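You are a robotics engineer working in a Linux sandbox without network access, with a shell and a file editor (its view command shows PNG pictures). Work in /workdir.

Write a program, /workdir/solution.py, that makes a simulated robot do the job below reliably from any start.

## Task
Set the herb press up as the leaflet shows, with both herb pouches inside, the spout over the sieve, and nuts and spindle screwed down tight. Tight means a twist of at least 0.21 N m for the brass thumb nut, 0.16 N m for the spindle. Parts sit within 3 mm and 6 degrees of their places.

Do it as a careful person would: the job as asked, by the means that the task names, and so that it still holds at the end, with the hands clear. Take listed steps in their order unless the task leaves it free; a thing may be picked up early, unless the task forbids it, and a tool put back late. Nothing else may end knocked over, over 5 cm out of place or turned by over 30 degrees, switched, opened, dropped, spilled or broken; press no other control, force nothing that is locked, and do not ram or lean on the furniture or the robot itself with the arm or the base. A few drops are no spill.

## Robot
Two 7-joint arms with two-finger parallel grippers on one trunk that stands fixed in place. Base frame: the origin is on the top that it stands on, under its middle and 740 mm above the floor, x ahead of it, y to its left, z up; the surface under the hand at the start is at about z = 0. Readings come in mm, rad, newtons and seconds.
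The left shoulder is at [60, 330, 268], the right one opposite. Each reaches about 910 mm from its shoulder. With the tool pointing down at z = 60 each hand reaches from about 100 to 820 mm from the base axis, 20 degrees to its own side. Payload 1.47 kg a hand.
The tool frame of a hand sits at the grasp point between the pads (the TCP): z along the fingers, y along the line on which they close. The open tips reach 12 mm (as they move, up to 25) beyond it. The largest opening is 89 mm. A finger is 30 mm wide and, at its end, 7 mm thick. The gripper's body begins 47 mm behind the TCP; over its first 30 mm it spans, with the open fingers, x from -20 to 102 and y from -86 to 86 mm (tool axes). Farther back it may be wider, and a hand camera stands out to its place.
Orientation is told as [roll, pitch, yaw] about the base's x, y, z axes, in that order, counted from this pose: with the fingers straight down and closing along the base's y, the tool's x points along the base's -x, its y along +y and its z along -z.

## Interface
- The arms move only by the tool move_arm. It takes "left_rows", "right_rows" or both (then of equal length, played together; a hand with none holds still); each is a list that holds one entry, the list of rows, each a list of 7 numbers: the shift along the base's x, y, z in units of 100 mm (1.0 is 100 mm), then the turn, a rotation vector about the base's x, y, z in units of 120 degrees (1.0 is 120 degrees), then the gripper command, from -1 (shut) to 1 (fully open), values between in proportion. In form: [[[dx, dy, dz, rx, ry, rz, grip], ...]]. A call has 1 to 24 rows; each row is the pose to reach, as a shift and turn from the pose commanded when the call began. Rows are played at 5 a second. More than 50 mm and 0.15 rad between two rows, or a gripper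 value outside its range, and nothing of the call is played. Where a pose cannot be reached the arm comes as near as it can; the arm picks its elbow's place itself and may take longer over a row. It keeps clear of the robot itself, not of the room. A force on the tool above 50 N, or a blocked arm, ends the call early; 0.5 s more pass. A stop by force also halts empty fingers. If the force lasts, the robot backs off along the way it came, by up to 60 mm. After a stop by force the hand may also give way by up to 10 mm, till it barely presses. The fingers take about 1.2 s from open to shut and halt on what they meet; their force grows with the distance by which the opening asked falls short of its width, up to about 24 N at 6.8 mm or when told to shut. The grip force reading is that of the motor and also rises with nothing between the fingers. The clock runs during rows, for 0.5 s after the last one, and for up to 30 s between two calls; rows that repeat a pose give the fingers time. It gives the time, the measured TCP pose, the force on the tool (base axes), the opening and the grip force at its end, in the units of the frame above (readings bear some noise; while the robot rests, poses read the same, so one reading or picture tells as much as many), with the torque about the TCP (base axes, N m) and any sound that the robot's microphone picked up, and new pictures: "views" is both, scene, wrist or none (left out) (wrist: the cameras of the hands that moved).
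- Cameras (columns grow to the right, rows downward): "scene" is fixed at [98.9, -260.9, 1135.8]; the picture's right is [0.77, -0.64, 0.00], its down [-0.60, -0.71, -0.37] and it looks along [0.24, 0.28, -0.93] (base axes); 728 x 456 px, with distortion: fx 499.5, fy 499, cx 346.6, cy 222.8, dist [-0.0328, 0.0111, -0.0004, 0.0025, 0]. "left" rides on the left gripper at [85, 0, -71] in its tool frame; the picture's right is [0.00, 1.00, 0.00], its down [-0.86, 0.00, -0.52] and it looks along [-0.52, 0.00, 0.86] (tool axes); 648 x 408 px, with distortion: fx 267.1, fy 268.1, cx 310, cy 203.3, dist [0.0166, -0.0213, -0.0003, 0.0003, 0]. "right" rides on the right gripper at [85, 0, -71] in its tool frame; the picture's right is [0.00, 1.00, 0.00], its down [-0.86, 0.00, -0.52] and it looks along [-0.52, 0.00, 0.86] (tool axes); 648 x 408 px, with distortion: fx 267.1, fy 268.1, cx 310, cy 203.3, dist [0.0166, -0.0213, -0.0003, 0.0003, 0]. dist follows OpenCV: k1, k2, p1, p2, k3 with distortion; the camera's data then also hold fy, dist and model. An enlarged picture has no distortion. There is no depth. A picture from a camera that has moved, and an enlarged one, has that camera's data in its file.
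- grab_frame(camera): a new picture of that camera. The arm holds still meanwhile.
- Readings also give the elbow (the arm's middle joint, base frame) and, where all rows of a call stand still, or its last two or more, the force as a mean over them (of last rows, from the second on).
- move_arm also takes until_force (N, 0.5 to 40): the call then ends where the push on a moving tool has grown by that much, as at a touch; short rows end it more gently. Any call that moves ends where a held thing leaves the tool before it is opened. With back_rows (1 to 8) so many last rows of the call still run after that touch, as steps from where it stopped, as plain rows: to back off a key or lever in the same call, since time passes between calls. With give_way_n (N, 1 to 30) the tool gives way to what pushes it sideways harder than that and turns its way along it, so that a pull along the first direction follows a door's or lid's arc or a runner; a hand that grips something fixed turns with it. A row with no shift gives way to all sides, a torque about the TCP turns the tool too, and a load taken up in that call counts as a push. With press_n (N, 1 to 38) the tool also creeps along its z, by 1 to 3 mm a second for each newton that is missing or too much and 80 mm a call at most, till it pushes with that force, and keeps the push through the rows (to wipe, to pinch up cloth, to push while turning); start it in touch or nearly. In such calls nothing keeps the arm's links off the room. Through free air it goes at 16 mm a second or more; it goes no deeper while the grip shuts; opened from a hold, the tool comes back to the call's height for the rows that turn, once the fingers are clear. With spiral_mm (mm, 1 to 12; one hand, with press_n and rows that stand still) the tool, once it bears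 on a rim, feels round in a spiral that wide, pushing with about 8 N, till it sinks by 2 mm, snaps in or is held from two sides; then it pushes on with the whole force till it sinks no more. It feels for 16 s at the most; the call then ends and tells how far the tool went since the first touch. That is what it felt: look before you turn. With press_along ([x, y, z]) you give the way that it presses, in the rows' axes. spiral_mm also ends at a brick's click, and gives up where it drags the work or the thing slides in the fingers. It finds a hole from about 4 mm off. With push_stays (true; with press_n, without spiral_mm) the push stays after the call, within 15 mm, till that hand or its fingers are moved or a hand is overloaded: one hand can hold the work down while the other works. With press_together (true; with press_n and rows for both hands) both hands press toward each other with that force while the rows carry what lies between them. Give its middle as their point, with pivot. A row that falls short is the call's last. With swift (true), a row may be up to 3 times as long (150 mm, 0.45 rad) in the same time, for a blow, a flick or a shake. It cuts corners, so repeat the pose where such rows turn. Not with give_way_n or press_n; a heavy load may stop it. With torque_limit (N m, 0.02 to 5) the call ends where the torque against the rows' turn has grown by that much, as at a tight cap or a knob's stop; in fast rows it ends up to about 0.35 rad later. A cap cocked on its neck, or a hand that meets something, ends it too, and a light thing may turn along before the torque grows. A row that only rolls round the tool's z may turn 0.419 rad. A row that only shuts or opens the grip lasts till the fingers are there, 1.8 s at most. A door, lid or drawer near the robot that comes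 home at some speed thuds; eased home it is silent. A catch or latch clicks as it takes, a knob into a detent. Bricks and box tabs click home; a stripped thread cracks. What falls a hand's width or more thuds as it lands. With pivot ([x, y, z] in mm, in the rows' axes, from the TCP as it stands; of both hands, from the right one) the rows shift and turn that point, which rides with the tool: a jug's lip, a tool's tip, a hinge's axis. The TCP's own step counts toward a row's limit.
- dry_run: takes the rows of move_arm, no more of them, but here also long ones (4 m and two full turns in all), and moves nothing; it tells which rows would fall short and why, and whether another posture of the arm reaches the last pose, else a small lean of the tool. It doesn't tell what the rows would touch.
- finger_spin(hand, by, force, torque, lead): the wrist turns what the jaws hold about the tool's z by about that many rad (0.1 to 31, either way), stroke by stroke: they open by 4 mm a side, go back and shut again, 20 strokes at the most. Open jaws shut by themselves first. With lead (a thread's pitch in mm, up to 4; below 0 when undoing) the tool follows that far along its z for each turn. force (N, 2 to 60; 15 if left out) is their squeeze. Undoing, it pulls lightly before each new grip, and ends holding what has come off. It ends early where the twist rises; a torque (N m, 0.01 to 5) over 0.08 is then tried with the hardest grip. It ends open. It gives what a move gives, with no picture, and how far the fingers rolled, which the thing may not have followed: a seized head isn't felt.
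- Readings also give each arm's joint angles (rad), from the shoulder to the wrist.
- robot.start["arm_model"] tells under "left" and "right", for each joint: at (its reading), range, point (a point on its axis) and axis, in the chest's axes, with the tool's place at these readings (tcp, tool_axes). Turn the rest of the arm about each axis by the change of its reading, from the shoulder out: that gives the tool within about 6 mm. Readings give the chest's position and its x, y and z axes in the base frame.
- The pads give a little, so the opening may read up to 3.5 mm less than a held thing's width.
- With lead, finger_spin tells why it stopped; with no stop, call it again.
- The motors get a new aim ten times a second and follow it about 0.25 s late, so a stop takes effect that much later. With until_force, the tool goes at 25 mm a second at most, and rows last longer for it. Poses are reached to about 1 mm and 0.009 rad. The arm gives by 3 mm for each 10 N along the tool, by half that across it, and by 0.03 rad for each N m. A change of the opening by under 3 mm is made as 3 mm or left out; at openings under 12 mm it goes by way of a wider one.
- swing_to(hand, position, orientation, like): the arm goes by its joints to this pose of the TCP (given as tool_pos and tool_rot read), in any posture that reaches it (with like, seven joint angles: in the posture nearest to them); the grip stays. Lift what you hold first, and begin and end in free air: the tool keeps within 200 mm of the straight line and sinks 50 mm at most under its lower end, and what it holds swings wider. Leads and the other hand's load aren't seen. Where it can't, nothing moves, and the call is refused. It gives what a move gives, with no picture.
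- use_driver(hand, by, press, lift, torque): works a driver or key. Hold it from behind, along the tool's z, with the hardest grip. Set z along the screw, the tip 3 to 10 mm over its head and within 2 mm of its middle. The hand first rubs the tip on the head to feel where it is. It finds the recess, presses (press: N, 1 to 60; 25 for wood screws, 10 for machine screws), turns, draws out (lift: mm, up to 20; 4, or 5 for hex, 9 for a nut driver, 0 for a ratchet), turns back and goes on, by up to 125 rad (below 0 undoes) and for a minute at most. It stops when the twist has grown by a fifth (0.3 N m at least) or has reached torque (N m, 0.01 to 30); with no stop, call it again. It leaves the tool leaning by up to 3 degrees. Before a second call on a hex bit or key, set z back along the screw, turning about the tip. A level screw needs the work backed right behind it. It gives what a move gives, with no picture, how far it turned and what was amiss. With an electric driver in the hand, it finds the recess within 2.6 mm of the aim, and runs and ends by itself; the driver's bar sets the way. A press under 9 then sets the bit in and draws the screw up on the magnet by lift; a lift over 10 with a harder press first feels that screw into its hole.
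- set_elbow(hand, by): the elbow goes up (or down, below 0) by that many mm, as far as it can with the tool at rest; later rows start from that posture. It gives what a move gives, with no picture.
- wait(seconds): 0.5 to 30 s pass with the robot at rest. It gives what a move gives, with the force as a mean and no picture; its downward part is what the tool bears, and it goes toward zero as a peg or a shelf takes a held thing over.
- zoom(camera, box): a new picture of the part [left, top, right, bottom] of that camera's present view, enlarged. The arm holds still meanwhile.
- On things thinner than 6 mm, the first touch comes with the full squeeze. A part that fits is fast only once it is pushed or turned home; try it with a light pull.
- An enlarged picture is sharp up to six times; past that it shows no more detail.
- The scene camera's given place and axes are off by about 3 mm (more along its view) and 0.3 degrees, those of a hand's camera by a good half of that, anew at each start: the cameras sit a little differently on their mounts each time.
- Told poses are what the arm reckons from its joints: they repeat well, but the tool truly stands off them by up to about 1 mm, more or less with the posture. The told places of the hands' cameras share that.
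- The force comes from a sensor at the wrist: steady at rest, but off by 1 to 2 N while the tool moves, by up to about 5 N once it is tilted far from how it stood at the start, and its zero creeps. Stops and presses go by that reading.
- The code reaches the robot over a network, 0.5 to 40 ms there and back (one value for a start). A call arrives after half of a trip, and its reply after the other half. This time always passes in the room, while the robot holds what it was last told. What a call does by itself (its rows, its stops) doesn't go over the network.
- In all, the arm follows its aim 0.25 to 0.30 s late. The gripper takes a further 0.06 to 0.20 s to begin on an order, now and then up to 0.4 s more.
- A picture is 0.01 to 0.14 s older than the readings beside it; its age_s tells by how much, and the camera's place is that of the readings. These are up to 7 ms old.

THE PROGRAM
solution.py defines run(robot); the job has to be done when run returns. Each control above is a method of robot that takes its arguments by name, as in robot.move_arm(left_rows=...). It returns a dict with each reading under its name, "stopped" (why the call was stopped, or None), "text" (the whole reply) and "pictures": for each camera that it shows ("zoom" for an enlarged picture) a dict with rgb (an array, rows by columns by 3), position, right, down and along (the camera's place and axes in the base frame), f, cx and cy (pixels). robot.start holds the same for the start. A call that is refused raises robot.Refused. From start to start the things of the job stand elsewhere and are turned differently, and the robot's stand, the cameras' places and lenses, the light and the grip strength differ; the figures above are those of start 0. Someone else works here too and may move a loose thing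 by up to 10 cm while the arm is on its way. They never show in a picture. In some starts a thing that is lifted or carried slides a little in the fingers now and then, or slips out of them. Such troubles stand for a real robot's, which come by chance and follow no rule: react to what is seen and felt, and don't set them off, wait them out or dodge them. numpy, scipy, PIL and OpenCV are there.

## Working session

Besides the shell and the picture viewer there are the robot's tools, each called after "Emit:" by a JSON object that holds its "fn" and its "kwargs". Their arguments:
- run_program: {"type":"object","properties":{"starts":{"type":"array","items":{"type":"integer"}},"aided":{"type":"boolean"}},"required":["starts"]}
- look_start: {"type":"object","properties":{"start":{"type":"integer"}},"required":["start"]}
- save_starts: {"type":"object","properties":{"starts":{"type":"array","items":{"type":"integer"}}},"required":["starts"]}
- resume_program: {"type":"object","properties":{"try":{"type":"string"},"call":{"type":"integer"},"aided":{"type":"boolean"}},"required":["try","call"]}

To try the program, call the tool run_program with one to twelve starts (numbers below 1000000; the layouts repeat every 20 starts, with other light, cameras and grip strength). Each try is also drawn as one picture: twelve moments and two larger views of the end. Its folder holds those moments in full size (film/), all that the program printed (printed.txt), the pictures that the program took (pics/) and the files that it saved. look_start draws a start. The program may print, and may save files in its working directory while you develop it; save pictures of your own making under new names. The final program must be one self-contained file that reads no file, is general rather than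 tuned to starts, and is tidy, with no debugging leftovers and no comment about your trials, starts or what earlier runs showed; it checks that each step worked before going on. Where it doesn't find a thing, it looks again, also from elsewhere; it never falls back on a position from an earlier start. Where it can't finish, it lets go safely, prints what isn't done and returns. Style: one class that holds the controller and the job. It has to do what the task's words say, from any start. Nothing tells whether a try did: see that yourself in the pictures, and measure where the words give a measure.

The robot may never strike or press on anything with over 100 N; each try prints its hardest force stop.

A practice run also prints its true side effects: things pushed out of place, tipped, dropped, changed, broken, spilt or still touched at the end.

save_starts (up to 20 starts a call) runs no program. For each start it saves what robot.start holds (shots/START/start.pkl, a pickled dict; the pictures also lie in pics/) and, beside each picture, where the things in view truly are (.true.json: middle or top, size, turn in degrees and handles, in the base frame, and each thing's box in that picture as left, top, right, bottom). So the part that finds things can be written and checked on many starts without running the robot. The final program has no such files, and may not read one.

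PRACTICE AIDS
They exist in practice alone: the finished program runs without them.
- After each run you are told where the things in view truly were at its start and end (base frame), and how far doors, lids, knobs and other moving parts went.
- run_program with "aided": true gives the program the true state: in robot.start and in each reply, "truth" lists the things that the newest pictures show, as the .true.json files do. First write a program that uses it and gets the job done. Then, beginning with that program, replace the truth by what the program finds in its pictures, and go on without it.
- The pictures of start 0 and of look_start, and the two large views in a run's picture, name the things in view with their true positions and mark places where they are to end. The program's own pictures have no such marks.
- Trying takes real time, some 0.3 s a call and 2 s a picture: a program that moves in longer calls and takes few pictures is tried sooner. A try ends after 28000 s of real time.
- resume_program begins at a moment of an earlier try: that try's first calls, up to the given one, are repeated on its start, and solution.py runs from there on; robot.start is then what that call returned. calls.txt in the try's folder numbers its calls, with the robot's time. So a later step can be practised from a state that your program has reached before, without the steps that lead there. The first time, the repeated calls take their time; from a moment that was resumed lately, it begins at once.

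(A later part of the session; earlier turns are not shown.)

```bash
cd /workdir; cat src/50_job.py
```

```text
    # ------------------------------------------------------------------ planning

    def options(self, hand, routes, points, opening, ignore):
        """The hand's options for routes at whose start its camera should see the points."""
        options = self.rate(hand, routes, opening, ignore=ignore, alone=True)
        screens = [solid for solid in self.screens(*ignore) if distance_to(solid, points[0]) < 110]
        for option in options:
            option.cost += 8 * hidden(screens, points, apply(option.route[0], self.lens[hand].seat[:3, 3]), 0).mean()
        return options

    def ways_to_take(self, hand, name, grasps, spare):
        """The hand's options for gripping a part, with the fingers opened so much wider than it."""
        place, shape = self.places[name], SHAPES[kind_of(name)]
        ways = [(grasp, twist) for grasp in grasps for twist in twists_of(kind_of(name), place)
                if from_above(place @ twist @ grasp.tool, grasp.width)]
        if not ways:
            return []
        heights = apply(place, shape.bounds)[:, 2]
        rise = max(80 - heights.min(), heights.max() + 55 - (place @ grasps[0].tool)[2, 3])
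        perched = distance_to(self.solids["block"][0], self.last_seen[name] * [1, 1, 0] + UP) < 0
        # From the block, a part is drawn away from the leaflet as it rises.
        leave = [(48 - heights.min()) * UP, np.array([-45, 0, rise])] if perched else [rise * UP]
        routes = [[shifted(place @ twist @ grasp.tool, lift) for lift in (*leave[1:], rise * UP, rise / 2 * UP, 0)]
                  for grasp, twist in ways]
        seated = np.linalg.norm((place - self.seat_of(name))[:2, 3]) < 10
        below = ["block"] if perched else self.in_press if seated else []
        options = self.options(hand, routes, apply(place, shape.patch[0, ::3]), grasps[0].width + spare,
                               (name, "bench", *below))
        for option in options:
            option.grasp, option.twist = ways[option.index]
            option.rise, option.leave, option.spare = rise, leave, spare
            if any(way.hand == hand and alike(way.route[-1], option.route[-1]) for way in self.blocked):
                option.cost, option.gap = option.cost + 12, 1
        return options

    def ways_to_put(self, hand, name, grasps, step):
        """The hand's options for bringing a part that it holds by one of the grasps to one of the step's seats."""
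        base = self.places.get(step.base, np.eye(4))
        ways = [(grasp, seat) for grasp in grasps for seat in step.seats if from_above(seat @ grasp.tool, grasp.width)]
        if not ways:
            return []
        wait = (step.drop + step.depth + HOVER) * UP
        lifts = wait + [step.aside, 0, 0], wait, step.drop * UP
        routes = [[shifted(base @ seat @ grasp.tool, lift) for lift in lifts] for grasp, seat in ways]
        mouth = apply(base @ step.seat, ring(20, step.drop + step.depth + 1)[0, ::4])
        options = self.options(hand, routes, mouth, grasps[0].width + 10, (name, "bench", *self.in_press))
        for option in options:
            (option.grasp, option.seat), option.step = ways[option.index], step
            if step.thread:     # the wrist should be wound back
                option.cost += 3 * abs(option.joints[0, 6] * self.chains[hand].sense + 2.5)
        return options

    def plans(self, name, families, step, spare=16):
        """Pairs of a way to take the part and a way to put it down, the best first. A family's grasps share a width."""
        pairs = []
        for hand, grasps in itertools.product(HANDS, families):
            takes = self.ways_to_take(hand, name, grasps, spare)
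            puts = self.ways_to_put(hand, name, grasps, step) if takes else []
            pairs += [(take, put) for take in takes for put in puts if take.grasp is put.grasp]
        return sorted(pairs, key=lambda pair: pair[0].cost + pair[1].cost + pair[0].grasp.cost
                      + 0.1 * np.abs(pair[0].joints[0] - pair[1].joints[0]).sum())

    def plans_ahead(self, name):
        """Plans that bring a part to its seat, or the lying spindle into the block's hole."""
        place = self.places[name]
        if name == "spindle" and lean(place) > 0.3:
            return self.plans(name, [KNOB_GRASPS], INTO_HOLE, 18)
        return self.plans(name, [upright_grasps(kind_of(name))], STEPS[name])

    def free_spots(self, name):
        """Four spots on the bench, before or beside the press, that have room for a part."""
        frame = self.places["frame"][:3, 3]
        spots = grid((140, 300, 0), 20) + [370, frame[1] / 2, 0]
        room = np.min([distance_to(solid, spots + 15 * UP) for solid in self.screens(name)], axis=0)
        worth = np.minimum(room, 110) - 0.12 * np.linalg.norm(spots - frame, axis=1)
        worth += self.rng.uniform(0, 10, len(spots))
        for _ in range(4):
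            spot = spots[worth.argmax()]
            worth[np.linalg.norm(spots - spot, axis=1) < 90] = -np.inf
            yield spot

    def free_step(self, name, rest):
        """A step that lays a part in that rest on a free spot."""
        shape, screens = SHAPES[kind_of(name)], self.screens(name)
        rolls = twists_of(kind_of(name), rest)[:2] if abs(rest[2, 2]) < 0.98 else [np.eye(4)]
        seats = [at(*spot) @ twist @ rest @ roll for spot in self.free_spots(name)
                 for twist in twists(8) for roll in rolls]
        step = make_step(seats[0], seats[0][2, 3] + 55, 6, None, base=None)
        step.seats = [seat for seat in seats
                      if min(distance_to(solid, apply(seat, shape.bounds)).min() for solid in screens) > 18]
        return step

    def leads_on(self, name, seat):
        """Whether the part could well be brought ahead from that seat, or be turned over if it is upside down there."""
        place = self.places[name]
        self.note(name, shifted(seat, -apply(seat, SHAPES[kind_of(name)].bounds)[:, 2].min() * UP))
        plans = [self.plan_relocation(name, 5, -0.25)] if lean(seat) > 3 else self.plans_ahead(name)
        self.note(name, place)
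        return any(min(take.gap, 3 * put.gap) > 12 for take, put in filter(None, plans))

    def plan_relocation(self, name, room, more_lean=0.25):
        """A plan that moves a part to a spot from where it can be brought ahead, or at least turns it that way."""
        kind, place = kind_of(name), self.places[name]
        near = [solid for solid in self.screens(name) if distance_to(solid, self.last_seen[name]) < 60]
        grasps = roomy_grasps(kind, place, near) if lean(place) > 0.2 else []
        for rest in landings(kind):
            if lean(rest) > lean(place) + more_lean:
                break
            step, steady = self.free_step(name, rest), rest is SHAPES[kind].rests[0] or lean(rest) > 3
            families = (grasps_between(kind, grasps, place, rest) if lean(place) > 0.2
                        else [upright_grasps(kind, (0, 0.15, -0.15, 0.3, -0.3, 0.5, -0.5, 0.7, -0.7))])
            for spare in (16, 8):
                plans = [plan for plan in self.plans(name, families, step, spare) if plan[0].gap > room]
                for _ in range(8):
                    if plans and (not steady or self.leads_on(name, plans[0][1].seat)):
                        return plans[0]
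                    plans = [plan for plan in plans if plan[1].seat is not plans[0][1].seat]
        return None

    def next_move(self, name):
        """Which part to move, and how: this one ahead or to a better spot, else a close neighbour out of its way."""
        ahead = self.plans_ahead(name)[:1]
        if ahead and ahead[0][0].gap > 8:
            return name, *ahead[0]
        outline = apply(self.places[name], SHAPES[kind_of(name)].bounds)
        gaps = {other: min(distance_to(solid, outline).min() for solid in self.solids[other])
                for other in STEPS if other in self.places and other not in self.in_press}
        for part in [name] + sorted((other for other in gaps if other != name and gaps[other] < 45), key=gaps.get):
            if plan := self.plan_relocation(part, 5):
                return part, *plan
        plans = [plan for plan in (*ahead, self.plan_relocation(name, 0)) if plan]
        return (name, *max(plans, key=lambda plan: plan[0].gap)) if plans else None

    # ------------------------------------------------------------------ taking and placing

    def resight(self, name, way, within=np.inf):
        """Note anew a part that is to be taken. False unless it shows within so many mm of where it was."""
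        known, spot = self.places[name], (way.twist @ way.grasp.tool)[:3, 3]
        place = self.sight_part(self.look(way.hand, apply(known, SHAPES[kind_of(name)].bounds), 20), name)
        if place is None or np.linalg.norm(apply(place, spot) - apply(known, spot)) > within:
            return False
        self.note(name, place)
        way.twist = min(twists_of(kind_of(name), place), key=lambda twist: np.linalg.norm(
            turn_between(way.route[0][:3, :3], (place @ twist @ way.grasp.tool)[:3, :3])))
        return True

    def reach_round(self, name, way):
        """Bring the open fingers down round a part. If it then seems to have moved, go up and look again."""
        hand = way.hand
        for last in (False, True):
            if not self.resight(name, way):
                self.forget(name)
                raise RuntimeError("it is no longer where it was")
            grip = self.places[name] @ way.twist @ way.grasp.tool
            self.glide(hand, shifted(grip, way.rise * UP))
            if not self.glide(hand, grip, until_force=5) and (self.tool(hand) - grip)[2, 3] > 2:
                self.blocked.append(way)
                raise RuntimeError("the fingers do not get down round it")
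            if self.resight(name, way, 3.5) or last:
                break
            self.glide(hand, shifted(grip, way.rise * UP))
        closer = self.places[name] @ way.twist @ way.grasp.tool
        if np.linalg.norm((closer - grip)[:3, 3]) > 1.5:
            self.glide(hand, closer, until_force=4)

    def take(self, name, way):
        """From over a part: look at it from close by, grip it and lift it."""
        hand, width = way.hand, way.grasp.width
        self.set_opening(hand, width + way.spare)
        self.reach_round(name, way)
        self.set_opening(hand, width - 4 if kind_of(name) == "pouch" else 0)
        self.trace("   grip", self.opening(hand), self.reading[hand + "_finger_force"], self.force(hand))
        origin = self.places[name] @ way.twist
        off = np.linalg.inv(self.tool(hand)) @ origin @ way.grasp.tool      # the pads square and centre the part
        off = pose(turn(turn_between(np.eye(3), off[:3, :3]) * [0, 1, 0]), off[:3, 3] * [1, 0, 1])
        place = off @ np.linalg.inv(way.grasp.tool)
        self.forget(name)
        self.held = Rec(name=name, hand=hand, grasp=way.grasp, origin=origin, place=place)
        self.load[hand] = placed(place, SHAPES[kind_of(name)].solids)
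        require(self.holding(), "the fingers did not close on it")
        for shift in np.diff(way.leave, axis=0, prepend=0):
            require(self.nudge(hand, shift) and self.holding(), "it slipped while it was lifted")
        self.trace("   lifted", self.opening(hand), self.reading[hand + "_finger_force"], self.force(hand))

    def holding(self):
        """Whether the fingers stand as they do on the part that they took."""
        held = self.held
        under, over = (7, 4) if held.name == "spindle" else (3.5, 3)
        return -under < self.opening(held.hand) - held.grasp.width < over

    def line_up(self, way):
        """Sight the held part and its seat together. Gives the tool's pose for where the part is let go."""
        hand, step, shape = way.hand, way.step, SHAPES[kind_of(self.held.name)]
        base = self.places.get(step.base, np.eye(4))
        shot = self.look(hand, np.vstack([apply(self.tool(hand) @ self.held.place, shape.bounds),
                                          apply(base @ way.seat, ring(45, step.drop + step.depth)[0])]), 8)
        place = self.sight_load(shot)
        screens = placed(place, shape.solids)
        if step.base:
            base = self.sight_base(shot, step.base, screens)
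        target = shifted(self.places.get(step.base, base) @ way.seat, (step.drop + base[2, 3]) * UP)
        if len(step.seats) > 2:
            target[:3, :3] = turn(np.cross(place[:3, 2], target[:3, 2])) @ place[:3, :3]
        return target @ np.linalg.inv(self.held.place)

    def lower(self, way, spread):
        """Try the held part on the middle of its support and on spots so far round it. True if it got in.

        Once it is in, it is slid to its proper place, so that small errors do not add up from part to part.
        """
        hand, step = way.hand, way.step
        goal, middle = self.line_up(way), np.zeros(3)
        if step.support in self.in_press:
            middle[:2] = (self.places[step.support] - self.places["frame"] @ step.seat)[:2, 3]
        self.glide(hand, shifted(goal, middle + (step.depth + HOVER) * UP))
        beyond = 0 if step.drop and not step.thread else 3
        for aside in middle + spread * PECKS:
            if not self.glide(hand, shifted(goal, aside + (step.depth + 4) * UP), until_force=4):
                return False
            self.glide(hand, shifted(goal, aside - beyond * UP), step=1.2, until_force=3)
            self.trace("   down", aside, self.tool(hand)[:3, 3] + self.lens[hand].offset - goal[:3, 3], self.force(hand), self.opening(hand))
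            require(self.holding(), "it slipped over its seat")
            if self.tool(hand)[2, 3] < goal[2, 3] + step.slack:
                if not step.thread and np.linalg.norm(aside) > 0.6:
                    self.nudge(hand, 0.2 * UP - aside, step=0.5, until_force=3)
                return True
            self.nudge(hand, 4 * UP)
        return False

    def start_thread(self, hand):
        """Press the held part on its thread and turn it as far as the wrist goes. True if it then withstands a pull."""
        room = WRIST_ROLL - self.wrist(hand)
        for _ in range(2):
            pivot = (self.tool(hand) @ self.held.place - self.tool(hand))[:3, 3]
            self.nudge(hand, (0, 0, 0), -room / 2 * UP, press_n=4, press_along=[0, 0, -1], pivot=pivot.tolist(),
                       torque_limit=0.15)
            self.trace("   turned", (self.tool(hand) @ self.held.place)[:3, 3], self.joints(hand)[6], self.force(hand), self.reading[hand + "_moment"])
        caught = not self.nudge(hand, 5 * UP, step=1, until_force=3)
        self.trace("   pulled", caught, (self.tool(hand) @ self.held.place)[:3, 3], self.force(hand))
        return caught

    def let_go(self, rise):
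        hand, kind, opening = self.held.hand, kind_of(self.held.name), self.opening(self.held.hand)
        if kind == "pouch":     # it is to fall straight
            self.set_opening(hand, opening + 1.5)
        self.set_opening(hand, opening + HOLDS[kind].release)
        self.held = self.load[hand] = None
        if kind in HANDLES and lean(self.tool(hand)) < 2.6:      # it may lean on a finger
            self.nudge(hand, -20 * self.tool(hand)[:3, 2], step=4)
        self.nudge(hand, rise * UP)
        self.trace("   let go", self.opening(hand), self.force(hand))

    def put(self, way):
        """Carry the held part to its seat, set it in and draw the hand back."""
        hand, name, step = way.hand, self.held.name, way.step
        for attempt in range(3):
            self.go(hand, way.joints)
            require(self.holding(), "it slipped on the way")
            if self.lower(way, 1 + attempt) and (not step.thread or self.start_thread(hand)):
                place = self.tool(hand) @ self.held.place
                self.let_go(min(step.depth, 15) + 45)
                return self.note(name, place if step.thread else shifted(place, -step.drop * UP))
            self.nudge(hand, (way.route[0] - self.tool(hand))[2, 3] * UP, until_force=8)
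        raise RuntimeError("it does not go into its seat")

    def put_aside(self):
        """Put the held part on a free spot, or the upright spindle in the block's hole, else back where it was."""
        hand, name, grasp, origin = self.held.hand, self.held.name, self.held.grasp, self.held.origin
        steps = [self.free_step(name, rest) for rest in landings(kind_of(name))]
        steps = [INTO_HOLE] if name == "spindle" and abs(grasp.tool[2, 2]) > 0.9 else steps
        steps.append(make_step(origin, origin[2, 3] + 55, 6, None, ways=1, base=None))
        ways = next(filter(None, (self.ways_to_put(hand, name, [grasp], step) for step in steps)), None)
        require(ways, "there is no spot to put it down")
        self.put(min(ways, key=lambda way: way.cost))

    def shed(self):
        """Lower the held part, however it hangs, onto a free spot till it touches, and let go of it there."""
        hand, name = self.held.hand, self.held.name
        routes = [[pose(yawed(a) @ self.tool(hand)[:3, :3], spot + z * UP) for z in (135, 60)]
                  for spot in self.free_spots(name) for a in np.arange(0, 6.2, 0.8)]
        ways = self.rate(hand, routes, self.opening(hand), alone=True)
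        require(ways, "there is no spot to put it down")
        self.go(hand, ways[0].joints)
        for _ in range(2):
            if not self.nudge(hand, -62 * UP, step=2.5, until_force=3):
                break
        self.last_seen[name] = self.tool(hand)[:3, 3]
        self.let_go(70)

    def recover(self):
        """After a trouble: put down what is still held, and raise the hands."""
        for put_down in (self.put_aside, self.shed):
            if self.held:
                self.call("wait", seconds=1.0)
                self.last_seen[self.held.name] = self.tool(self.held.hand)[:3, 3]
                if self.opening(self.held.hand) < 1:    # empty fingers stay shut, for they may have got inside the part
                    self.load[self.held.hand] = self.held = None
                elif not self.holding():
                    self.let_go(0)
            for hand in HANDS:
                if self.tool(hand)[2, 3] < 110:
                    self.nudge(hand, (110 - self.tool(hand)[2, 3]) * UP, until_force=8)
            try:
                return self.held and put_down()
            except RuntimeError as trouble:
                print(f"While a part was put down: {trouble}")
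                self.trace("ERROR put down", trouble)
        raise RuntimeError("a part could not be put down")

    # ------------------------------------------------------------------ the job

    def aside(self, name):
        """How a part's middle lies from the axis of the press."""
        return (self.last_seen[name] - self.places["frame"][:3, 3]) * [1, 1, 0]

    def slide(self, name, spot, shift):
        """Touch a flat part lightly with the shut fingers and slide it. Gives the hand, or None if it is not felt."""
        top = apply(self.places[name], SHAPES[kind_of(name)].bounds)[:, 2].max()
        routes = [[pose(yawed(a) @ DOWNWARD, (*spot[:2], z)) for z in (205, top + 7 + tip_reach(0))]
                  for a in np.arange(0, 6.2, 0.4)]
        ways = [way for hand in HANDS for way in self.rate(hand, routes, 0, ignore=[name, *self.in_press], alone=True)]
        require(ways, "no arm reaches into the press")
        way = min(ways, key=lambda way: way.cost)
        hand = way.hand
        self.go(hand, way.joints)
        self.set_opening(hand, 0)
        self.glide(hand, way.route[0])
        felt = (self.glide(hand, way.route[1], until_force=3)
                and not self.nudge(hand, (self.last_seen[name][2] - top - 2) * UP, step=1, until_force=2))
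        self.trace("   felt", felt, (self.tool(hand) - way.route[1])[:3, 3])
        if felt and shift.any():
            self.nudge(hand, shift, step=0.6, press_n=1.5)
            self.trace("   slid", shift, (self.tool(hand) - way.route[1])[:3, 3], self.force(hand))
        self.nudge(hand, (way.route[0] - self.tool(hand))[2, 3] * UP)
        self.set_opening(hand, 60)
        return hand if felt else None

    def cornered(self, name):
        """Whether this is the disc, lying flat so near the pan's wall that no finger fits between."""
        flat = abs(self.places[name][2, 2]) > 0.95
        return name == "disc" and flat and 7 < np.linalg.norm(self.aside(name)) < 35 and self.last_seen[name][2] < 100

    def shove(self, name):
        """Slide a part that no grasp suits into the open, or the disc to the pan's middle, and forget its place."""
        spot, shift = self.last_seen[name], -self.aside(name)
        try:
            if not self.cornered(name):
                require(spot[2] < 60, "no arm can take it")
                shifts = np.array([twist[0, :3] for twist in twists(16)]) * 45
                room = [np.min([distance_to(solid, spot + share * shifts) for solid in self.screens(name)], axis=0)
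                        for share in (0.3, 1)]
                shift = shifts[np.sum(room, axis=0).argmax()]
            self.trace("shove", name, spot, shift)
            return self.slide(name, spot, shift)
        finally:
            self.forget(name)

    def lies_in_sleeve(self, hand, name):
        """Whether a pouch is seen and felt in the sleeve. If it lies aside there, it is slid to the middle."""
        if not any(self.sight_seated(self.hover_seat(name) if attempt else hand, name) for attempt in range(3)):
            return False
        for _ in range(3):
            off = self.aside(name) * (np.linalg.norm(self.aside(name)) > 1.1)
            off += 0.6 * off / max(np.linalg.norm(off), 1)      # it gives a little before it follows
            hand = self.slide(name, self.last_seen[name] - off / 2, -off)
            if not hand:
                return False
            if not off.any() or not self.sight_seated(hand, name) or np.linalg.norm(self.aside(name)) < 1.1:
                break
        return True

    def sits(self, hand, name):
        """Whether a part sits in its seat; if it sits askew there, it stays noted where it is.

        A part that is a little off centre is set in once more, and then left as it is.
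        """
        if kind_of(name) == "pouch":
            if self.lies_in_sleeve(hand, name):
                return True
            self.forget(name)
            return False
        if STEPS[name].thread:
            if self.sight_screwed(hand, name) is not None:
                return True
        else:
            tolerance = 4 if name in self.off_centre else 2.5
            for attempt in range(3):
                hand = self.hover_seat(name) if attempt else hand
                if self.sight_seated(hand, name):
                    off = self.off_seat(name)
                    square = lean(off) < 0.07 and (name != "pan" or abs(heading(off)) < 0.06)
                    if square and np.hypot(*off[:2, 3]) < tolerance:
                        return True
                    self.off_centre.add(name)
        if not self.sight_seated(hand, name, np.arange(0, 15, 1.5), 7, (3, 3, 2, 0.08, 0.08, 0.1)):
            self.forget(name)
        return False

    def install(self, name):
        """Put a part in its place, by way of the block's hole or a better spot if need be."""
        self.recover()
        hand = None
        for _ in range(7):
            spot = self.last_seen.get(name, np.zeros(3))
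            if spot[2] > 25 and np.linalg.norm((spot - self.seat_of(name)[:3, 3])[:2]) < 60:
                if self.sits(hand or self.hover_seat(name), name):
                    return self.in_press.append(name)
                print(f"{name}: it does not sit right")
            for part in STEPS:
                if part not in self.places and (part == name or part in self.last_seen):
                    self.look_for(part)
            move = None if self.cornered(name) else self.next_move(name)
            if not move:
                hand = self.shove(name)
                continue
            part, take, put = move
            hand = take.hand if part == name else None
            self.trace("take", part, take.hand, round(take.gap), round(put.gap), put.step.base, take.joints[0], put.joints[0])
            self.go(take.hand, np.vstack([take.joints, put.joints]))
            self.take(part, take)
            self.put(put)
            if lean(put.seat) > 0.2:
                self.look_for(part)     # it may have rolled or settled
        raise RuntimeError("no arm can bring it to its seat")

    def reach_thread(self, name):
        """Bring open fingers round a part on its thread. Gives the hand, and how high the part stands over its seat."""
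        hold, grasp = HOLDS[kind_of(name)], upright_grasps(kind_of(name))[0].tool
        routes = [[shifted(self.places[name] @ twist @ grasp, lift * UP) for lift in (50, 0)] for twist in hold.twists]
        ways = [way for hand in HANDS
                for way in self.rate(hand, routes, hold.width + 14, ignore=self.in_press, alone=True)]
        require(ways, "no arm reaches it")
        way = min(ways, key=lambda way: way.cost)
        hand, rolled = way.hand, np.tile(way.joints[0], (5, 1))
        rolled[1:, 6] = (-3, -1, 1, 3)
        self.go(hand, rolled)
        self.set_opening(hand, hold.width + hold.release)
        height = self.sight_screwed(hand, name)
        require(height is not None, "it does not show on its thread")
        self.go(hand, rolled)
        grips = [at(*self.places[name][:3, 3], heading(self.places[name])) @ twist @ grasp for twist in hold.twists]
        grip = min(grips, key=lambda grip: np.linalg.norm(turn_between(self.tool(hand)[:3, :3], grip[:3, :3])))
        self.glide(hand, shifted(grip, 25 * UP))
        require(self.glide(hand, grip, until_force=5), "the fingers met something on the way down")
        return hand, height

    def screw(self, hand, name, height):
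        """Turn a part down from that height: in long strokes while it runs freely, then to its twist. True if tight."""
        hold, thread = HOLDS[kind_of(name)], STEPS[name].thread
        free = (height - thread.bears) / thread.pitch * 2 * np.pi
        while free > 1:
            self.roll(hand, -np.floor((self.wrist(hand) + WRIST_ROLL) / (np.pi / 3)) * np.pi / 3)
            self.set_opening(hand, 0)
            stroke = min(free, WRIST_ROLL - self.wrist(hand))
            self.trace("   shut", self.opening(hand), self.force(hand), self.reading[hand + "_moment"])
            free = free - stroke if self.roll(hand, stroke, thread.pitch, torque_limit=0.15) else 0
            self.trace("   stroke", round(stroke, 2), round(free, 1), self.tool(hand)[:3, 3], self.wrist(hand), self.force(hand), self.reading[hand + "_moment"])
            self.set_opening(hand, hold.width + hold.release)
        for _ in range(3):
            reply = self.call("finger_spin", hand=hand, by=16, force=20, torque=thread.torque, lead=thread.pitch)
            self.aim[hand] = self.tool(hand)
            self.trace("   spun", self.tool(hand)[:3, 3], self.reading[hand + "_tool_rot"], self.opening(hand), self.reading["text"].split("\n")[-3:])
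            if reply["stopped"]:
                self.probe(hand, name)
                return "twist" in reply["stopped"]
        return False

    def tighten(self, name):
        """Screw a part whose thread has caught down tight, and see that it is down."""
        hold = HOLDS[kind_of(name)]
        hand, height = self.reach_thread(name)
        try:
            tight = self.screw(hand, name, height)
        finally:
            self.set_opening(hand, hold.width + hold.release)
            self.nudge(hand, 50 * UP)
        height = self.sight_screwed(hand, name)
        require(tight, "it did not come tight")
        require(height is not None and height < STEPS[name].thread.bears + 1.5, "it binds before it is down")

    def persist(self, action, subject, tries=3):
        """Do something, and do it again while it goes wrong."""
        for left in reversed(range(tries)):
            try:
                return action(subject)
            except TROUBLES as trouble:
                print(f"{subject}: {trouble}")
                self.trace("ERROR", subject, trouble)
                if not left:
                    raise

    def withdraw(self):
        """Bring both hands well clear of the press."""
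        for hand in HANDS:
            if np.linalg.norm((self.tool(hand) - self.places["frame"])[:2, 3]) < 200:
                self.overview(hand, self.places["frame"][1, 3] + (300 if hand == "left" else -240), near=True)

    def run(self):
        undone = list(STEPS)
        try:
            self.survey()
            for name, step in STEPS.items():
                self.trace("STEP", name)
                self.persist(self.install, name, tries=8)
                if step.thread:
                    self.persist(self.tighten, name)
                undone.remove(name)
        except TROUBLES as trouble:
            print(f"Not done: {', '.join(undone)} ({trouble})")
        try:
            self.recover()
        except TROUBLES as trouble:
            print(f"The hands are not free: {trouble}")
        if "frame" in self.places:
            self.withdraw()
        if not undone:
            print("The herb press is set up and screwed down tight.")


def run(robot):
    HerbPress(robot).run()
```

```bash
cd /workdir; cat src/20_arm.py; for s in 92 86 89; do echo == $s; grep -n "call" runs/036_start$s/log.txt | cut -c1-260 | tail -8; done
```

```text
class HerbPress:
    """Assembles the herb press with whichever arm suits each step."""

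    def __init__(self, robot):
        self.robot = robot
        self.reading = robot.start
        self.chains = {hand: self.zero_chain(hand) for hand in HANDS}
        self.grip = {hand: 1.0 for hand in HANDS}
        self.mount = {hand: np.eye(4) for hand in HANDS}
        self.load = {hand: None for hand in HANDS}
        self.aim = {hand: self.tool(hand) for hand in HANDS}
        self.lens = {hand: Rec(seat=np.linalg.inv(self.tool(hand)) @ camera_pose(picture), focal=picture["f"],
                               centre=np.array([picture["cx"], picture["cy"]]), offset=np.zeros(3),
                               size=np.array(picture["rgb"].shape[1::-1]), rows=0.6 * np.eye(7)[3:6])
                     for hand, picture in robot.start["pictures"].items() if hand in HANDS}
        self.places = {}
        self.last_seen = {}
        self.in_press = []
        self.off_centre = set()
        self.propped = set()
        self.blocked = []
        self.held = None
        self.solids = {"mast": [cylinder(48, (0, 90), x=-5), box((-110, 78), (-26, 26), (70, 125)),
                                cylinder(24, (0, 640), frame=pose(turn([0, -0.253, 0]), [-6, 0, 110])),
                                box((-210, -50), (-90, 90), (690, 900))]}
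        self.rng = np.random.default_rng(0)

    # ------------------------------------------------------------------ arm model

    def zero_chain(self, hand):
        """The arm's joint axes, tool and covering balls with all joints at zero."""
        model = self.robot.start["arm_model"][hand]
        points = np.array(model["point"], float) + self.robot.start["chest position"]
        axes = np.array(model["axis"], float)
        axes /= np.linalg.norm(axes, axis=1, keepdims=True)
        tool = pose(Rotation.from_matrix(np.array(model["tool_axes"]).T).as_matrix(),
                    np.add(model["tcp"], self.robot.start["chest position"]))
        for i, angle in enumerate(model["at"]):
            back = turn(-angle * axes[i])
            undo = pose(back, points[i] - back @ points[i])
            points[i:], axes[i:], tool = apply(undo, points[i:]), axes[i:] @ back.T, undo @ tool
        mirror = [1, -1 if hand == "left" else 1, 1]
        return Rec(points=points, axes=axes, tool=tool, limits=np.array(model["range"], float),
                   balls=points[0] + ARM_BALLS[:, 1:4] * mirror, sense=np.sign(axes[6] @ tool[:3, 2]))

    def links(self, hand, joints):
        """For each row of joint angles the poses of base and links; the last one is the tool's."""
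        chain = self.chains[hand]
        poses = np.tile(np.eye(4), (len(joints), 9, 1, 1))
        for i in range(7):
            step = np.tile(np.eye(4), (len(joints), 1, 1))
            step[:, :3, :3] = turn(joints[:, i:i + 1] * chain.axes[i])
            step[:, :3, 3] = chain.points[i] - step[:, :3, :3] @ chain.points[i]
            poses[:, i + 1] = poses[:, i] @ step
        poses[:, 8] = poses[:, 7] @ chain.tool
        return poses

    def solve(self, hand, targets, seeds, keep_swivel=True):
        """Joint angles for tool poses, and which of them are reached well inside the joints' ranges."""
        chain, joints = self.chains[hand], np.array(seeds, float)
        for _ in range(30):
            poses = self.links(hand, joints)
            error = np.hstack([(targets[:, :3, 3] - poses[:, 8, :3, 3]) / 300,
                               turn_between(poses[:, 8, :3, :3], targets[:, :3, :3])])
            reached = np.abs(error).max(1) < 3e-4
            if reached.all():
                break
            axes = np.einsum("nkij,kj->nki", poses[:, :7, :3, :3], chain.axes)
            points = np.einsum("nkij,kj->nki", poses[:, :7, :3, :3], chain.points) + poses[:, :7, :3, 3]
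            rates = np.concatenate([np.cross(axes, poses[:, 8:, :3, 3] - points) / 300, axes], 2)
            if keep_swivel:
                rates[:, 2] = 0
            normal = np.swapaxes(rates, 1, 2) @ rates + 1e-3 * np.eye(6)
            step = (rates @ np.linalg.solve(normal, error[..., None]))[..., 0]
            joints += step / np.maximum(1, np.abs(step).max(1, keepdims=True) / 0.5)
        joints = (joints + np.pi) % (2 * np.pi) - np.pi
        inside = ((joints > chain.limits[:, 0] + 0.07) & (joints < chain.limits[:, 1] - 0.07)).all(1)
        return joints, reached & inside & (joints[:, 3] > 0.62)

    def postures(self, hand, targets, swivels):
        """Elbow-up postures for each tool pose and each angle of the upper arm's roll joint."""
        chain = self.chains[hand]
        targets = np.repeat(targets, len(swivels), 0)
        wrist = targets[:, :3, 3] - 247 * targets[:, :3, 2] - chain.points[0]
        bearing = np.arctan2(wrist[:, 1], wrist[:, 0])
        heading = np.arctan2(-targets[:, 0, 1], targets[:, 1, 1])
        seeds = np.tile([0, -0.2, 0, 2.0, 0, 1.3, 0], (len(targets), 1))
        seeds[:, 2] = np.tile(swivels, len(targets) // len(swivels))
        seeds[:, 0] = bearing * chain.axes[0, 2] - seeds[:, 2]
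        seeds[:, 6] = (bearing - heading) * chain.axes[0, 2] - np.pi
        return self.solve(hand, targets, seeds)

    def ball_centres(self, hand, poses):
        links = poses[:, ARM_BALLS[:, 0].astype(int)]
        return np.einsum("nkij,kj->nki", links[..., :3, :3], self.chains[hand].balls) + links[..., :3, 3]

    def outline(self, hand, joints):
        """Centres and radii of balls that cover arm and hand, for each row of joint angles."""
        poses = self.links(hand, joints)
        centres = HAND_BALLS[:, :3] @ np.swapaxes(poses[:, 8, :3, :3], 1, 2) + poses[:, 8:, :3, 3]
        return (np.concatenate([self.ball_centres(hand, poses), centres], 1),
                np.concatenate([ARM_BALLS[:, 4], HAND_BALLS[:, 3]]))

    def cloud(self, tools, opening, load):
        """Points all over hand and load for each tool pose; those of the finger ends come first."""
        local = np.vstack(hand_points(round(opening)) + [surface_points(solid, 14) for solid in load or []])
        return local @ np.swapaxes(tools[:, :3, :3], 1, 2) + tools[:, None, :3, 3]

    def clearance(self, hand, joints, opening, load=None, ignore=(), alone=False):
        """For each row of joint angles, how far arm, hand and load stay from all that is known.

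        With alone, only the other arm's column and shoulder count, for the rest of it can make way.
        """
        if len(joints) > 200:
            return np.concatenate([self.clearance(hand, part, opening, load, ignore, alone)
                                   for part in np.array_split(joints, len(joints) // 200 + 1)])
        poses = self.links(hand, joints)
        balls, radii = self.ball_centres(hand, poses), ARM_BALLS[:, 4] + ARM_MARGIN
        points = self.cloud(poses[:, 8], opening, load)
        first = sum(map(len, hand_points(round(opening))[:4])) if "bench" in ignore else 0
        least = np.minimum((balls[:, 4:, 2] - radii[4:]).min(1), points[:, first:, 2].min(1))
        for name, solids in self.solids.items():
            for solid in solids if name not in ignore else []:
                least = np.minimum(least, (distance_to(solid, balls[:, 4:]) - radii[4:]).min(1))
                near = distance_to(solid, poses[:, 8, :3, 3]) < 230
                least[near] = np.minimum(least[near], distance_to(solid, points[near]).min(1))
        if alone:
            centres, sizes = self.chains[OTHER[hand]].points[0] + PARKED_BALLS[:, :3], PARKED_BALLS[:, 3]
        else:
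            (centres,), sizes = self.outline(OTHER[hand], self.joints(OTHER[hand])[None])
        return np.min([least, ball_gap(points[:, ::4], 0, balls[:, :9], radii[:9]),
                       ball_gap(balls[:, 17:], radii[17:], balls[:, :7], ARM_BALLS[:7, 4]),
                       ball_gap(balls, radii, centres, sizes + ARM_MARGIN),
                       ball_gap(points[:, ::4], 0, centres, sizes + ARM_MARGIN)], axis=0)

    def rate(self, hand, routes, opening, load=None, ignore=(), alone=False):
        """The best posture for each route (a row of tool poses): its joints all along, its clearance and its cost."""
        routes, count = np.array(routes), len(SWIVELS)
        joints, valid = self.postures(hand, routes[:, 0], SWIVELS)
        index, track = np.nonzero(valid)[0] // count, joints[valid][:, None]
        for step in range(1, routes.shape[1]):
            if len(index):
                joints, valid = self.solve(hand, routes[index, step], track[:, -1], keep_swivel=False)
                index, track = index[valid], np.concatenate([track, joints[:, None]], 1)[valid]
        if not len(index):
            return []
        gaps = self.clearance(hand, track.reshape(-1, 7), opening, load, ignore, alone).reshape(len(index), -1)
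        costs = (np.maximum(0, 1 - gaps / 22) ** 2).max(1) * 12 + (np.maximum(0, 1 - gaps / 45) ** 2).mean(1) * 2
        costs += 0.3 * np.abs(track[:, 0, 2]) + 0.12 * np.abs(track[:, 0] - self.joints(hand)).sum(1)
        spare = np.minimum(track - self.chains[hand].limits[:, 0], self.chains[hand].limits[:, 1] - track)
        costs += 4 * np.maximum(0, 1 - spare / 0.25).max((1, 2))
        costs += self.rng.uniform(0, 0.3, len(costs))
        best = [min(np.nonzero(index == i)[0], key=costs.__getitem__) for i in np.unique(index)]
        options = [Rec(hand=hand, index=index[i], route=routes[index[i]], joints=track[i], gap=gaps[i].min(),
                       cost=costs[i]) for i in best]
        return sorted((option for option in options if option.gap > 2), key=lambda option: option.cost)

    # ------------------------------------------------------------------ motion

    def call(self, name, **arguments):
        try:
            reply = getattr(self.robot, name)(**arguments)
        except self.robot.Refused as refusal:
            with contextlib.suppress(self.robot.Refused):       # a call that was broken off may have moved an arm
                self.reading = self.robot.wait(seconds=0.5)
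                self.aim = {hand: self.tool(hand) for hand in HANDS}
            raise RuntimeError(f"{name} was refused: {refusal}") from refusal
        self.trace("  call", name, reply) if reply.get("stopped") else None
        if "t" in reply and "left_tool_pos" in reply:
            self.reading = reply
        return reply

    def joints(self, hand):
        return np.array(self.reading[hand + "_joint angles"], float)

    def tool(self, hand):
        axes = Rotation.from_euler("xyz", self.reading[hand + "_tool_rot"]).as_matrix() @ DOWNWARD
        return pose(axes, self.reading[hand + "_tool_pos"])

    def opening(self, hand):
        return self.reading[hand + "_grip_width"]

    def force(self, hand):
        return np.array(self.reading[hand + "_ft_force"], float)

    def play(self, hand, steps, **options):
        """Play (shift, rotation vector) steps with the present grip. False if something stopped them."""
        rows = [[*map(float, np.divide(shift, 100)), *map(float, np.divide(spin, 2 * np.pi / 3)), self.grip[hand]]
                for shift, spin in steps]
        stopped = self.call("move_arm", **{hand + "_rows": [rows]}, **options)["stopped"]
        shift, spin = steps[-1]
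        aim = pose(turn(spin) @ self.aim[hand][:3, :3], self.aim[hand][:3, 3] + shift)
        astray = np.linalg.norm(aim[:3, 3] - self.tool(hand)[:3, 3]) > 6
        self.aim[hand] = self.tool(hand) if stopped or astray or "press_n" in options else aim
        return not stopped

    def nudge(self, hand, shift, spin=(0, 0, 0), step=25.0, swing=0.12, **options):
        """Move the tool along a straight line, by step mm and swing rad a row if the call has rows enough."""
        shift, spin = np.asarray(shift, float), np.asarray(spin, float)
        count = int(np.ceil(np.clip(max(np.linalg.norm(shift) / step, np.linalg.norm(spin) / swing), 1, 23)))
        shares = [(k + 1) / count for k in range(count)] + [1.0]
        return self.play(hand, [(shift * share, spin * share) for share in shares], **options)

    def wrist(self, hand):
        """How far the wrist has rolled about the tool's z, in the sense that tightens."""
        return self.joints(hand)[6] * self.chains[hand].sense

    def roll(self, hand, angle, pitch=0.0, **options):
        """Roll the tool about its z, following a thread of that pitch. False if something stopped it."""
        half = self.aim[hand][:3, 2] * angle / 2
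        return all(self.nudge(hand, half * pitch / (2 * np.pi), half, swing=0.36, **options) for _ in range(2))

    def glide(self, hand, target, **options):
        """Move the tool straight to a pose that its camera has given. False if it does not get there."""
        aim = shifted(self.aim[hand], self.lens[hand].offset)
        return (self.nudge(hand, target[:3, 3] - aim[:3, 3], turn_between(aim[:3, :3], target[:3, :3]), **options)
                and np.linalg.norm((self.tool(hand) - target)[:3, 3]) < 5)

    def set_opening(self, hand, opening):
        self.grip[hand] = float(np.clip(2 * opening / FULL_OPENING - 1, -1, 1))
        self.nudge(hand, (0, 0, 0))

    def lifted(self, hand, postures, height, unfold=0.0):
        """The postures with the tool brought up to at least that height, where the arm can do so.

        A folded arm also reaches out, by that share of the rise.
        """
        tools = self.links(hand, postures)[:, 8]
        outward = (tools[:, :3, 3] - self.chains[hand].points[0]) * [1, 1, 0]
        outward *= unfold * (postures[:, 3:4] > 2.5) / np.linalg.norm(outward, axis=1, keepdims=True)
        tools[:, :3, 3] += np.maximum(0, height - tools[:, 2, 3:]) * (UP + outward)
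        joints, valid = self.solve(hand, tools, postures)
        return np.where(valid[:, None], joints, postures)

    def find_way(self, hand, goal):
        """Joint-space waypoints to the goal: straight, else over the top, else by a detour."""
        start, opening, load = self.joints(hand), self.opening(hand), self.load[hand]

        def measure(joints):
            """Clearance, height of the lowest point over the travel floor, and where the hand is, seen from above."""
            lowest = self.cloud(self.links(hand, joints)[:, 8], opening, load)[..., 2].min(1)
            return (self.clearance(hand, joints, opening, load), lowest - TRAVEL_FLOOR,
                    self.outline(hand, joints)[0][:, -len(HAND_BALLS):, :2])

        def clear(margin, *stops):
            """Whether the way keeps the margin. Near tight ends it need only widen as the hand moves aside."""
            for first, last in zip(stops, stops[1:]):
                gaps, heights, spots = measure(np.linspace(first, last, int(np.abs(last - first).max() / 0.035) + 2))
                aside = np.linalg.norm(spots[:, None] - end_spots, axis=3).max(2)
                needed = np.maximum(end_gaps + 0.15 * aside, np.minimum(end_gaps + aside, 5)).min(1) - 2
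                if (gaps < np.minimum(needed, margin)).any() or \
                        (heights < np.minimum((end_heights + aside).min(1) - 2, 18)).any():
                    return False
            return True

        end_gaps, end_heights, end_spots = measure(np.array([start, goal]))
        require(end_gaps[1] > 0, f"the {hand} arm has no room where it is to go")
        if clear(18, start, goal):
            return [goal]
        limits = self.chains[hand].limits
        for margin, detours in ((18, 0), (18, 40), (10, 0), (6, 120)):
            for unfold, height in itertools.product((0, 1.2), (140, 190, 240, 290, 350, 420)):
                first, last = self.lifted(hand, np.array([start, goal]), height, unfold)
                if not clear(margin, last, goal):
                    continue
                if load and not detours:        # a load stays low for as long as it can
                    vias = start + np.outer((0.7, 0.5, 0.3), last - start)
                    low = self.links(hand, vias)[:, 8]
                    low[:, 2, 3] = self.tool(hand)[2, 3]
                    vias, valid = self.solve(hand, low, vias)
                    for via in vias[valid]:
                        if clear(margin, start, via, last):
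                            return [via, last, goal]
                if not clear(margin, start, first):
                    continue
                if not detours and clear(margin, first, last):
                    return [first, last, goal]
                vias = (first + last) / 2 + self.rng.normal(size=(detours + 1, 7)) * [.4, .4, .4, .4, .2, .3, .6]
                vias = np.clip(vias, limits[:, 0] + 0.12, limits[:, 1] - 0.12)
                vias = vias[self.clearance(hand, vias, opening, load) > margin]
                for via in sorted(vias, key=lambda q: np.abs(2 * q - first - last).sum())[:detours // 8]:
                    if clear(margin, first, via, last):
                        return [first, via, last, goal]
        raise RuntimeError(f"the {hand} arm finds no clear way")

    def carry(self, hand, joints):
        """Follow the way to a near posture at a gentle pace, so that a load that slips is not flung."""
        def steps(count):
            tools = self.links(hand, np.linspace(self.joints(hand), joints, count + 1))[:, 8]
            aim = self.aim[hand]
            return np.stack([(tools - aim)[:, :3, 3], turn_between(aim[:3, :3], tools[:, :3, :3])], 1)

        count = int(np.ceil((np.linalg.norm(np.diff(steps(20), axis=0), axis=2) * 20 / [24, 0.13]).max()))
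        if count > 18:
            self.carry(hand, (self.joints(hand) + joints) / 2)
            return self.carry(hand, joints)
        if not self.play(hand, steps(count)[1:]):
            raise RuntimeError(f"the {hand} arm was {self.reading['stopped']}")

    def travel(self, hand, goal):
        """Swing to a posture along a checked way."""
        for waypoint in self.find_way(hand, goal):
            start = self.joints(hand)
            change = np.abs(waypoint - start)
            count = int(np.ceil(max(change[:6].max() / 0.7, change[6] / 2.0))) if change.max() > 0.01 else 0
            for k in range(count):
                joints = start + (waypoint - start) * (k + 1) / count
                if self.load[hand]:
                    self.carry(hand, joints)
                    if np.abs(self.joints(hand) - joints).max() < 0.08:
                        continue
                tool = self.links(hand, joints[None])[0, 8]
                angles = Rotation.from_matrix(tool[:3, :3] @ DOWNWARD).as_euler("xyz")
                stopped = self.call("swing_to", hand=hand, position=tool[:3, 3].tolist(),
                                    orientation=angles.tolist(), like=joints.tolist())["stopped"]
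                self.aim[hand] = self.tool(hand) if stopped else tool
                require(not stopped, f"the {hand} arm was {stopped}")

    def make_way(self, hand, postures):
        """Park the other arm clear of the hand's way through these postures, unless it is clear already."""
        other, stops = OTHER[hand], np.vstack([self.joints(hand), postures])
        way = np.vstack([np.linspace(start, end, 6) for route in (stops, self.lifted(hand, stops, 290))
                         for start, end in zip(route, route[1:])])
        centres, radii = self.outline(hand, way)
        swivel, tilt, bearing, bend = self.rng.uniform((-1.4, -0.8, -1.6, 0.9), (1.4, 0.4, 1.0, 2.4), (500, 4)).T
        now = self.joints(other)
        joints = np.column_stack(np.broadcast_arrays(bearing - swivel, tilt, swivel, bend, 0, np.pi - tilt - bend,
                                                     now[6]))
        joints = np.vstack([now, joints[self.clearance(other, joints, self.opening(other)) > 22]])
        balls, sizes = self.outline(other, joints)
        gaps = np.min([ball_gap(balls[:, 4:], sizes[4:], some, radii) for some in centres], axis=0)
        costs = 12 * np.abs(joints - now).sum(1) - np.minimum(gaps, 110) + 0.3 * np.maximum(0, 300 - balls[:, -2, 2])
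        for i in np.argsort(costs)[:8] if gaps[0] < 70 else ():
            try:
                return self.travel(other, joints[i])
            except RuntimeError:
                continue

    def go(self, hand, postures):
        """Clear the way for all the postures and swing to the first."""
        self.make_way(hand, postures)
        self.travel(hand, postures[0])
== 92
414:998   call move_arm stopped in row 23 (right hand): the force on the tool changed by as much as was asked; the commanded pose now lies on the row's line, as far along as the tool g
431:1033   call move_arm stopped in row 7 (right hand): the force on the tool changed by as much as was asked; the commanded pose now lies on the row's line, as far along as the tool go
435:1045   call move_arm stopped in row 5 (right hand): the force on the tool changed by as much as was asked; the commanded pose now lies on the row's line, as far along as the tool go
457:1080   call move_arm stopped in row 7 (right hand): the force on the tool changed by as much as was asked; the commanded pose now lies on the row's line, as far along as the tool go
461:1092   call move_arm stopped in row 5 (right hand): the force on the tool changed by as much as was asked; the commanded pose now lies on the row's line, as far along as the tool go
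496:1177   call move_arm stopped in row 22 (right hand): the force on the tool changed by as much as was asked; the commanded pose now lies on the row's line, as far along as the tool g
515:1225   call move_arm stopped in row 1 (right hand): the force on the tool changed by as much as was asked; the commanded pose now lies on the row's line, as far along as the tool go
516:1231   call move_arm stopped in row 13 (right hand): the held thing left the tool; the commanded pose is now the measured one
== 86
469:1262   call move_arm stopped in row 4 (right hand): the force on the tool changed by as much as was asked; the commanded pose now lies on the row's line, as far along as the tool go
486:1315   call move_arm stopped in row 24 (left hand): the force on the tool changed by as much as was asked; the commanded pose now lies on the row's line, as far along as the tool go
575:1769   call move_arm stopped in row 2 (right hand): the force on the tool changed by as much as was asked; the commanded pose now lies on the row's line, as far along as the tool go
581:1792   call move_arm stopped in row 24 (right hand): the force on the tool changed by as much as was asked; the commanded pose now lies on the row's line, as far along as the tool g
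600:1858   call move_arm stopped in row 23 (right hand): the force on the tool changed by as much as was asked; the commanded pose now lies on the row's line, as far along as the tool g
615:1896   call move_arm stopped in row 12 (right hand): the force on the tool changed by as much as was asked; the commanded pose now lies on the row's line, as far along as the tool g
620:1911   call move_arm stopped in row 1 (right hand): the force on the tool changed by as much as was asked; the commanded pose now lies on the row's line, as far along as the tool go
621:1917   call move_arm stopped in row 8 (right hand): the held thing left the tool; the commanded pose is now the measured one
== 89
390:930   call move_arm stopped in row 8 (right hand): the force on the tool changed by as much as was asked; the commanded pose now lies on the row's line, as far along as the tool go
394:943   call move_arm stopped in row 4 (right hand): the force on the tool changed by as much as was asked; the commanded pose now lies on the row's line, as far along as the tool go
411:978   call move_arm stopped in row 7 (left hand): the force on the tool changed by as much as was asked; the commanded pose now lies on the row's line, as far along as the tool got
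415:990   call move_arm stopped in row 3 (left hand): the force on the tool changed by as much as was asked; the commanded pose now lies on the row's line, as far along as the tool got
432:1029   call move_arm stopped in row 23 (right hand): the force on the tool changed by as much as was asked; the commanded pose now lies on the row's line, as far along as the tool g
447:1064   call move_arm stopped in row 12 (right hand): the force on the tool changed by as much as was asked; the commanded pose now lies on the row's line, as far along as the tool g
452:1080   call move_arm stopped in row 1 (right hand): the force on the tool changed by as much as was asked; the commanded pose now lies on the row's line, as far along as the tool go
453:1082   call move_arm stopped in row 14 (right hand): the held thing left the tool; the commanded pose is now the measured one
```

```bash
cd /workdir; tail -60 runs/036_start90/log.txt | cut -c1-240
```

```text
800 take crossbar right 33 48 frame [ 0.86  0.14  0.45  2.27 -0.09  0.75  2.65] [ 0.77 -0.04  0.    2.05  0.    1.13  2.34]
813   [shot 104 ]
813    seen [177.79 107.86  -0.26] [ 0.54 -0.48 -0.13] 0.0 0.83
818   [shot 105 ]
818    seen [177.93 108.04  -0.31] [ 0.14  0.17 -0.05] 0.001 0.83
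820    grip 28.1 27.8 [0.7 0.5 0.8]
821    lifted 28.1 27.7 [ 0.9  0.4 -1.4]
828   [shot 106 ]
828    load [ 0.62  0.01 -0.44] [-0.14  0.53  0.09] 0.83
828    frame [ 0.16 -0.31  0.35] 0.75
831   call move_arm stopped in row 23 (right hand): the force on the tool changed by as much as was asked; the commanded pose now lies on the row's line, as far along as the tool g
836    down [0. 0. 0.] [-0.07 -0.61 -0.08] [ 0.8  0.5 -1.2] 28.1
839    let go 38.9 [1.1 0.2 0.5]
839   [shot 107 ]
839    frame [-0.23  0.06  0.38] 0.79
839    seated crossbar [ 0.48 -0.7  -0.15] [-0.8   0.02 -0.02] [0.84 0.76 0.74 1.  ]
839 STEP nut 1
839 take nut 1 right 17 17 frame [ 0.25 -0.24  0.    2.67  0.    0.71 -1.49] [ 0.72 -0.31  0.    2.31  0.    1.14 -2.42]
848   [shot 108 ]
848    seen [ 435.4  -244.47   29.92] [ 0.58  0.71 -0.06] 0.0 0.65
852   [shot 109 ]
852    seen [ 435.85 -245.11   29.31] [ 0.45 -0.65 -0.61] 0.0 0.74
854    grip 29.7 28.6 [1.2 0.2 0.7]
856    lifted 29.7 27.6 [1.  0.3 0.1]
866 DROP nut 1 [-28.   4.  13.] [(array([  90., -185.,   38.]), 0), (array([-67., -64.,  23.]), 180)]
866 ERROR nut 1 test drop
870    let go 48.8 [0.9 0.2 0.5]
871   [shot 110 ]
871    frame [-0.35  0.32  0.05] 0.79
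871    seated nut 1 [-0.7   0.54 -3.28] [0.04 0.02 0.  ] [0.14 0.1  0.   1.  ]
872   [shot 111 ]
872    frame [-0.24 -0.17 -0.04] 0.76
872    seated nut 1 [0.73 0.03 0.12] [-0.03  0.06 -0.  ] [0.19 0.16 0.   1.  ]
873   [shot 112 ]
873    frame [0.27 0.14 0.25] 0.75
873    seated nut 1 [-0.37 -0.37 -3.45] [-0.01  0.01  0.  ] [0.18 0.13 0.   1.  ]
873   [shot 113 ]
873    frame [-0.27 -0.12  0.2 ] 0.74
873    seated nut 1 [-7.14 -3.29  0.26] [-1.25  0.17 -0.  ] [0.29 0.15 0.   1.  ]
878   [shot 114 ]
882   [shot 115 ]
888   [shot 116 ]
888    propped [(array([278., -74.,  21.]), 177, 0.68, True), (array([278., -74.,  22.]), 178, 0.68, True), (array([278., -74.,  21.]), 177, 0.68, True)]
888 found nut 1 [278.03 -73.68  21.45] 177 0.68
888   [shot 117 ]
888    marks 0.59
888 take nut 1 right 3 27 None [ 0.24 -0.11  0.    2.84  1.4   1.11 -2.64] [ 0.4  -0.23  0.    2.64  0.21  1.22  0.28]
918 ERROR nut 1 the right arm finds no clear way
918 take nut 1 right 3 27 None [-0.21 -0.12  0.45  2.83  1.43  1.15 -2.65] [ 0.14 -0.38  0.    2.8   0.46  1.11  0.63]
918 ERROR nut 1 the right arm finds no clear way
918 take nut 1 right 3 27 None [ 0.24 -0.11  0.    2.84  1.4   1.11 -2.64] [ 0.14 -0.38  0.    2.8   0.46  1.11  0.63]
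918 ERROR nut 1 the right arm finds no clear way
918 take nut 1 right 3 27 None [-0.21 -0.12  0.45  2.83  1.43  1.15 -2.65] [ 0.06 -0.39  0.    2.8   0.43  1.13  0.58]
918 ERROR nut 1 the right arm finds no clear way
918 take nut 1 right 3 27 None [ 0.24 -0.11  0.    2.84  1.4   1.11 -2.64] [0.38 0.58 0.45 1.82 0.33 0.46 2.02]
951 ERROR nut 1 the right arm finds no clear way
951 take nut 1 right 3 27 None [ 0.24 -0.11  0.    2.84  1.4   1.11 -2.64] [0.44 0.76 0.45 1.45 0.26 1.   1.42]
951 ERROR nut 1 the right arm finds no clear way
951 take nut 1 right 3 27 None [ 0.24 -0.11  0.    2.84  1.4   1.11 -2.64] [0.82 0.61 0.   1.59 0.63 1.01 1.24]
951 ERROR nut 1 the right arm finds no clear way
```

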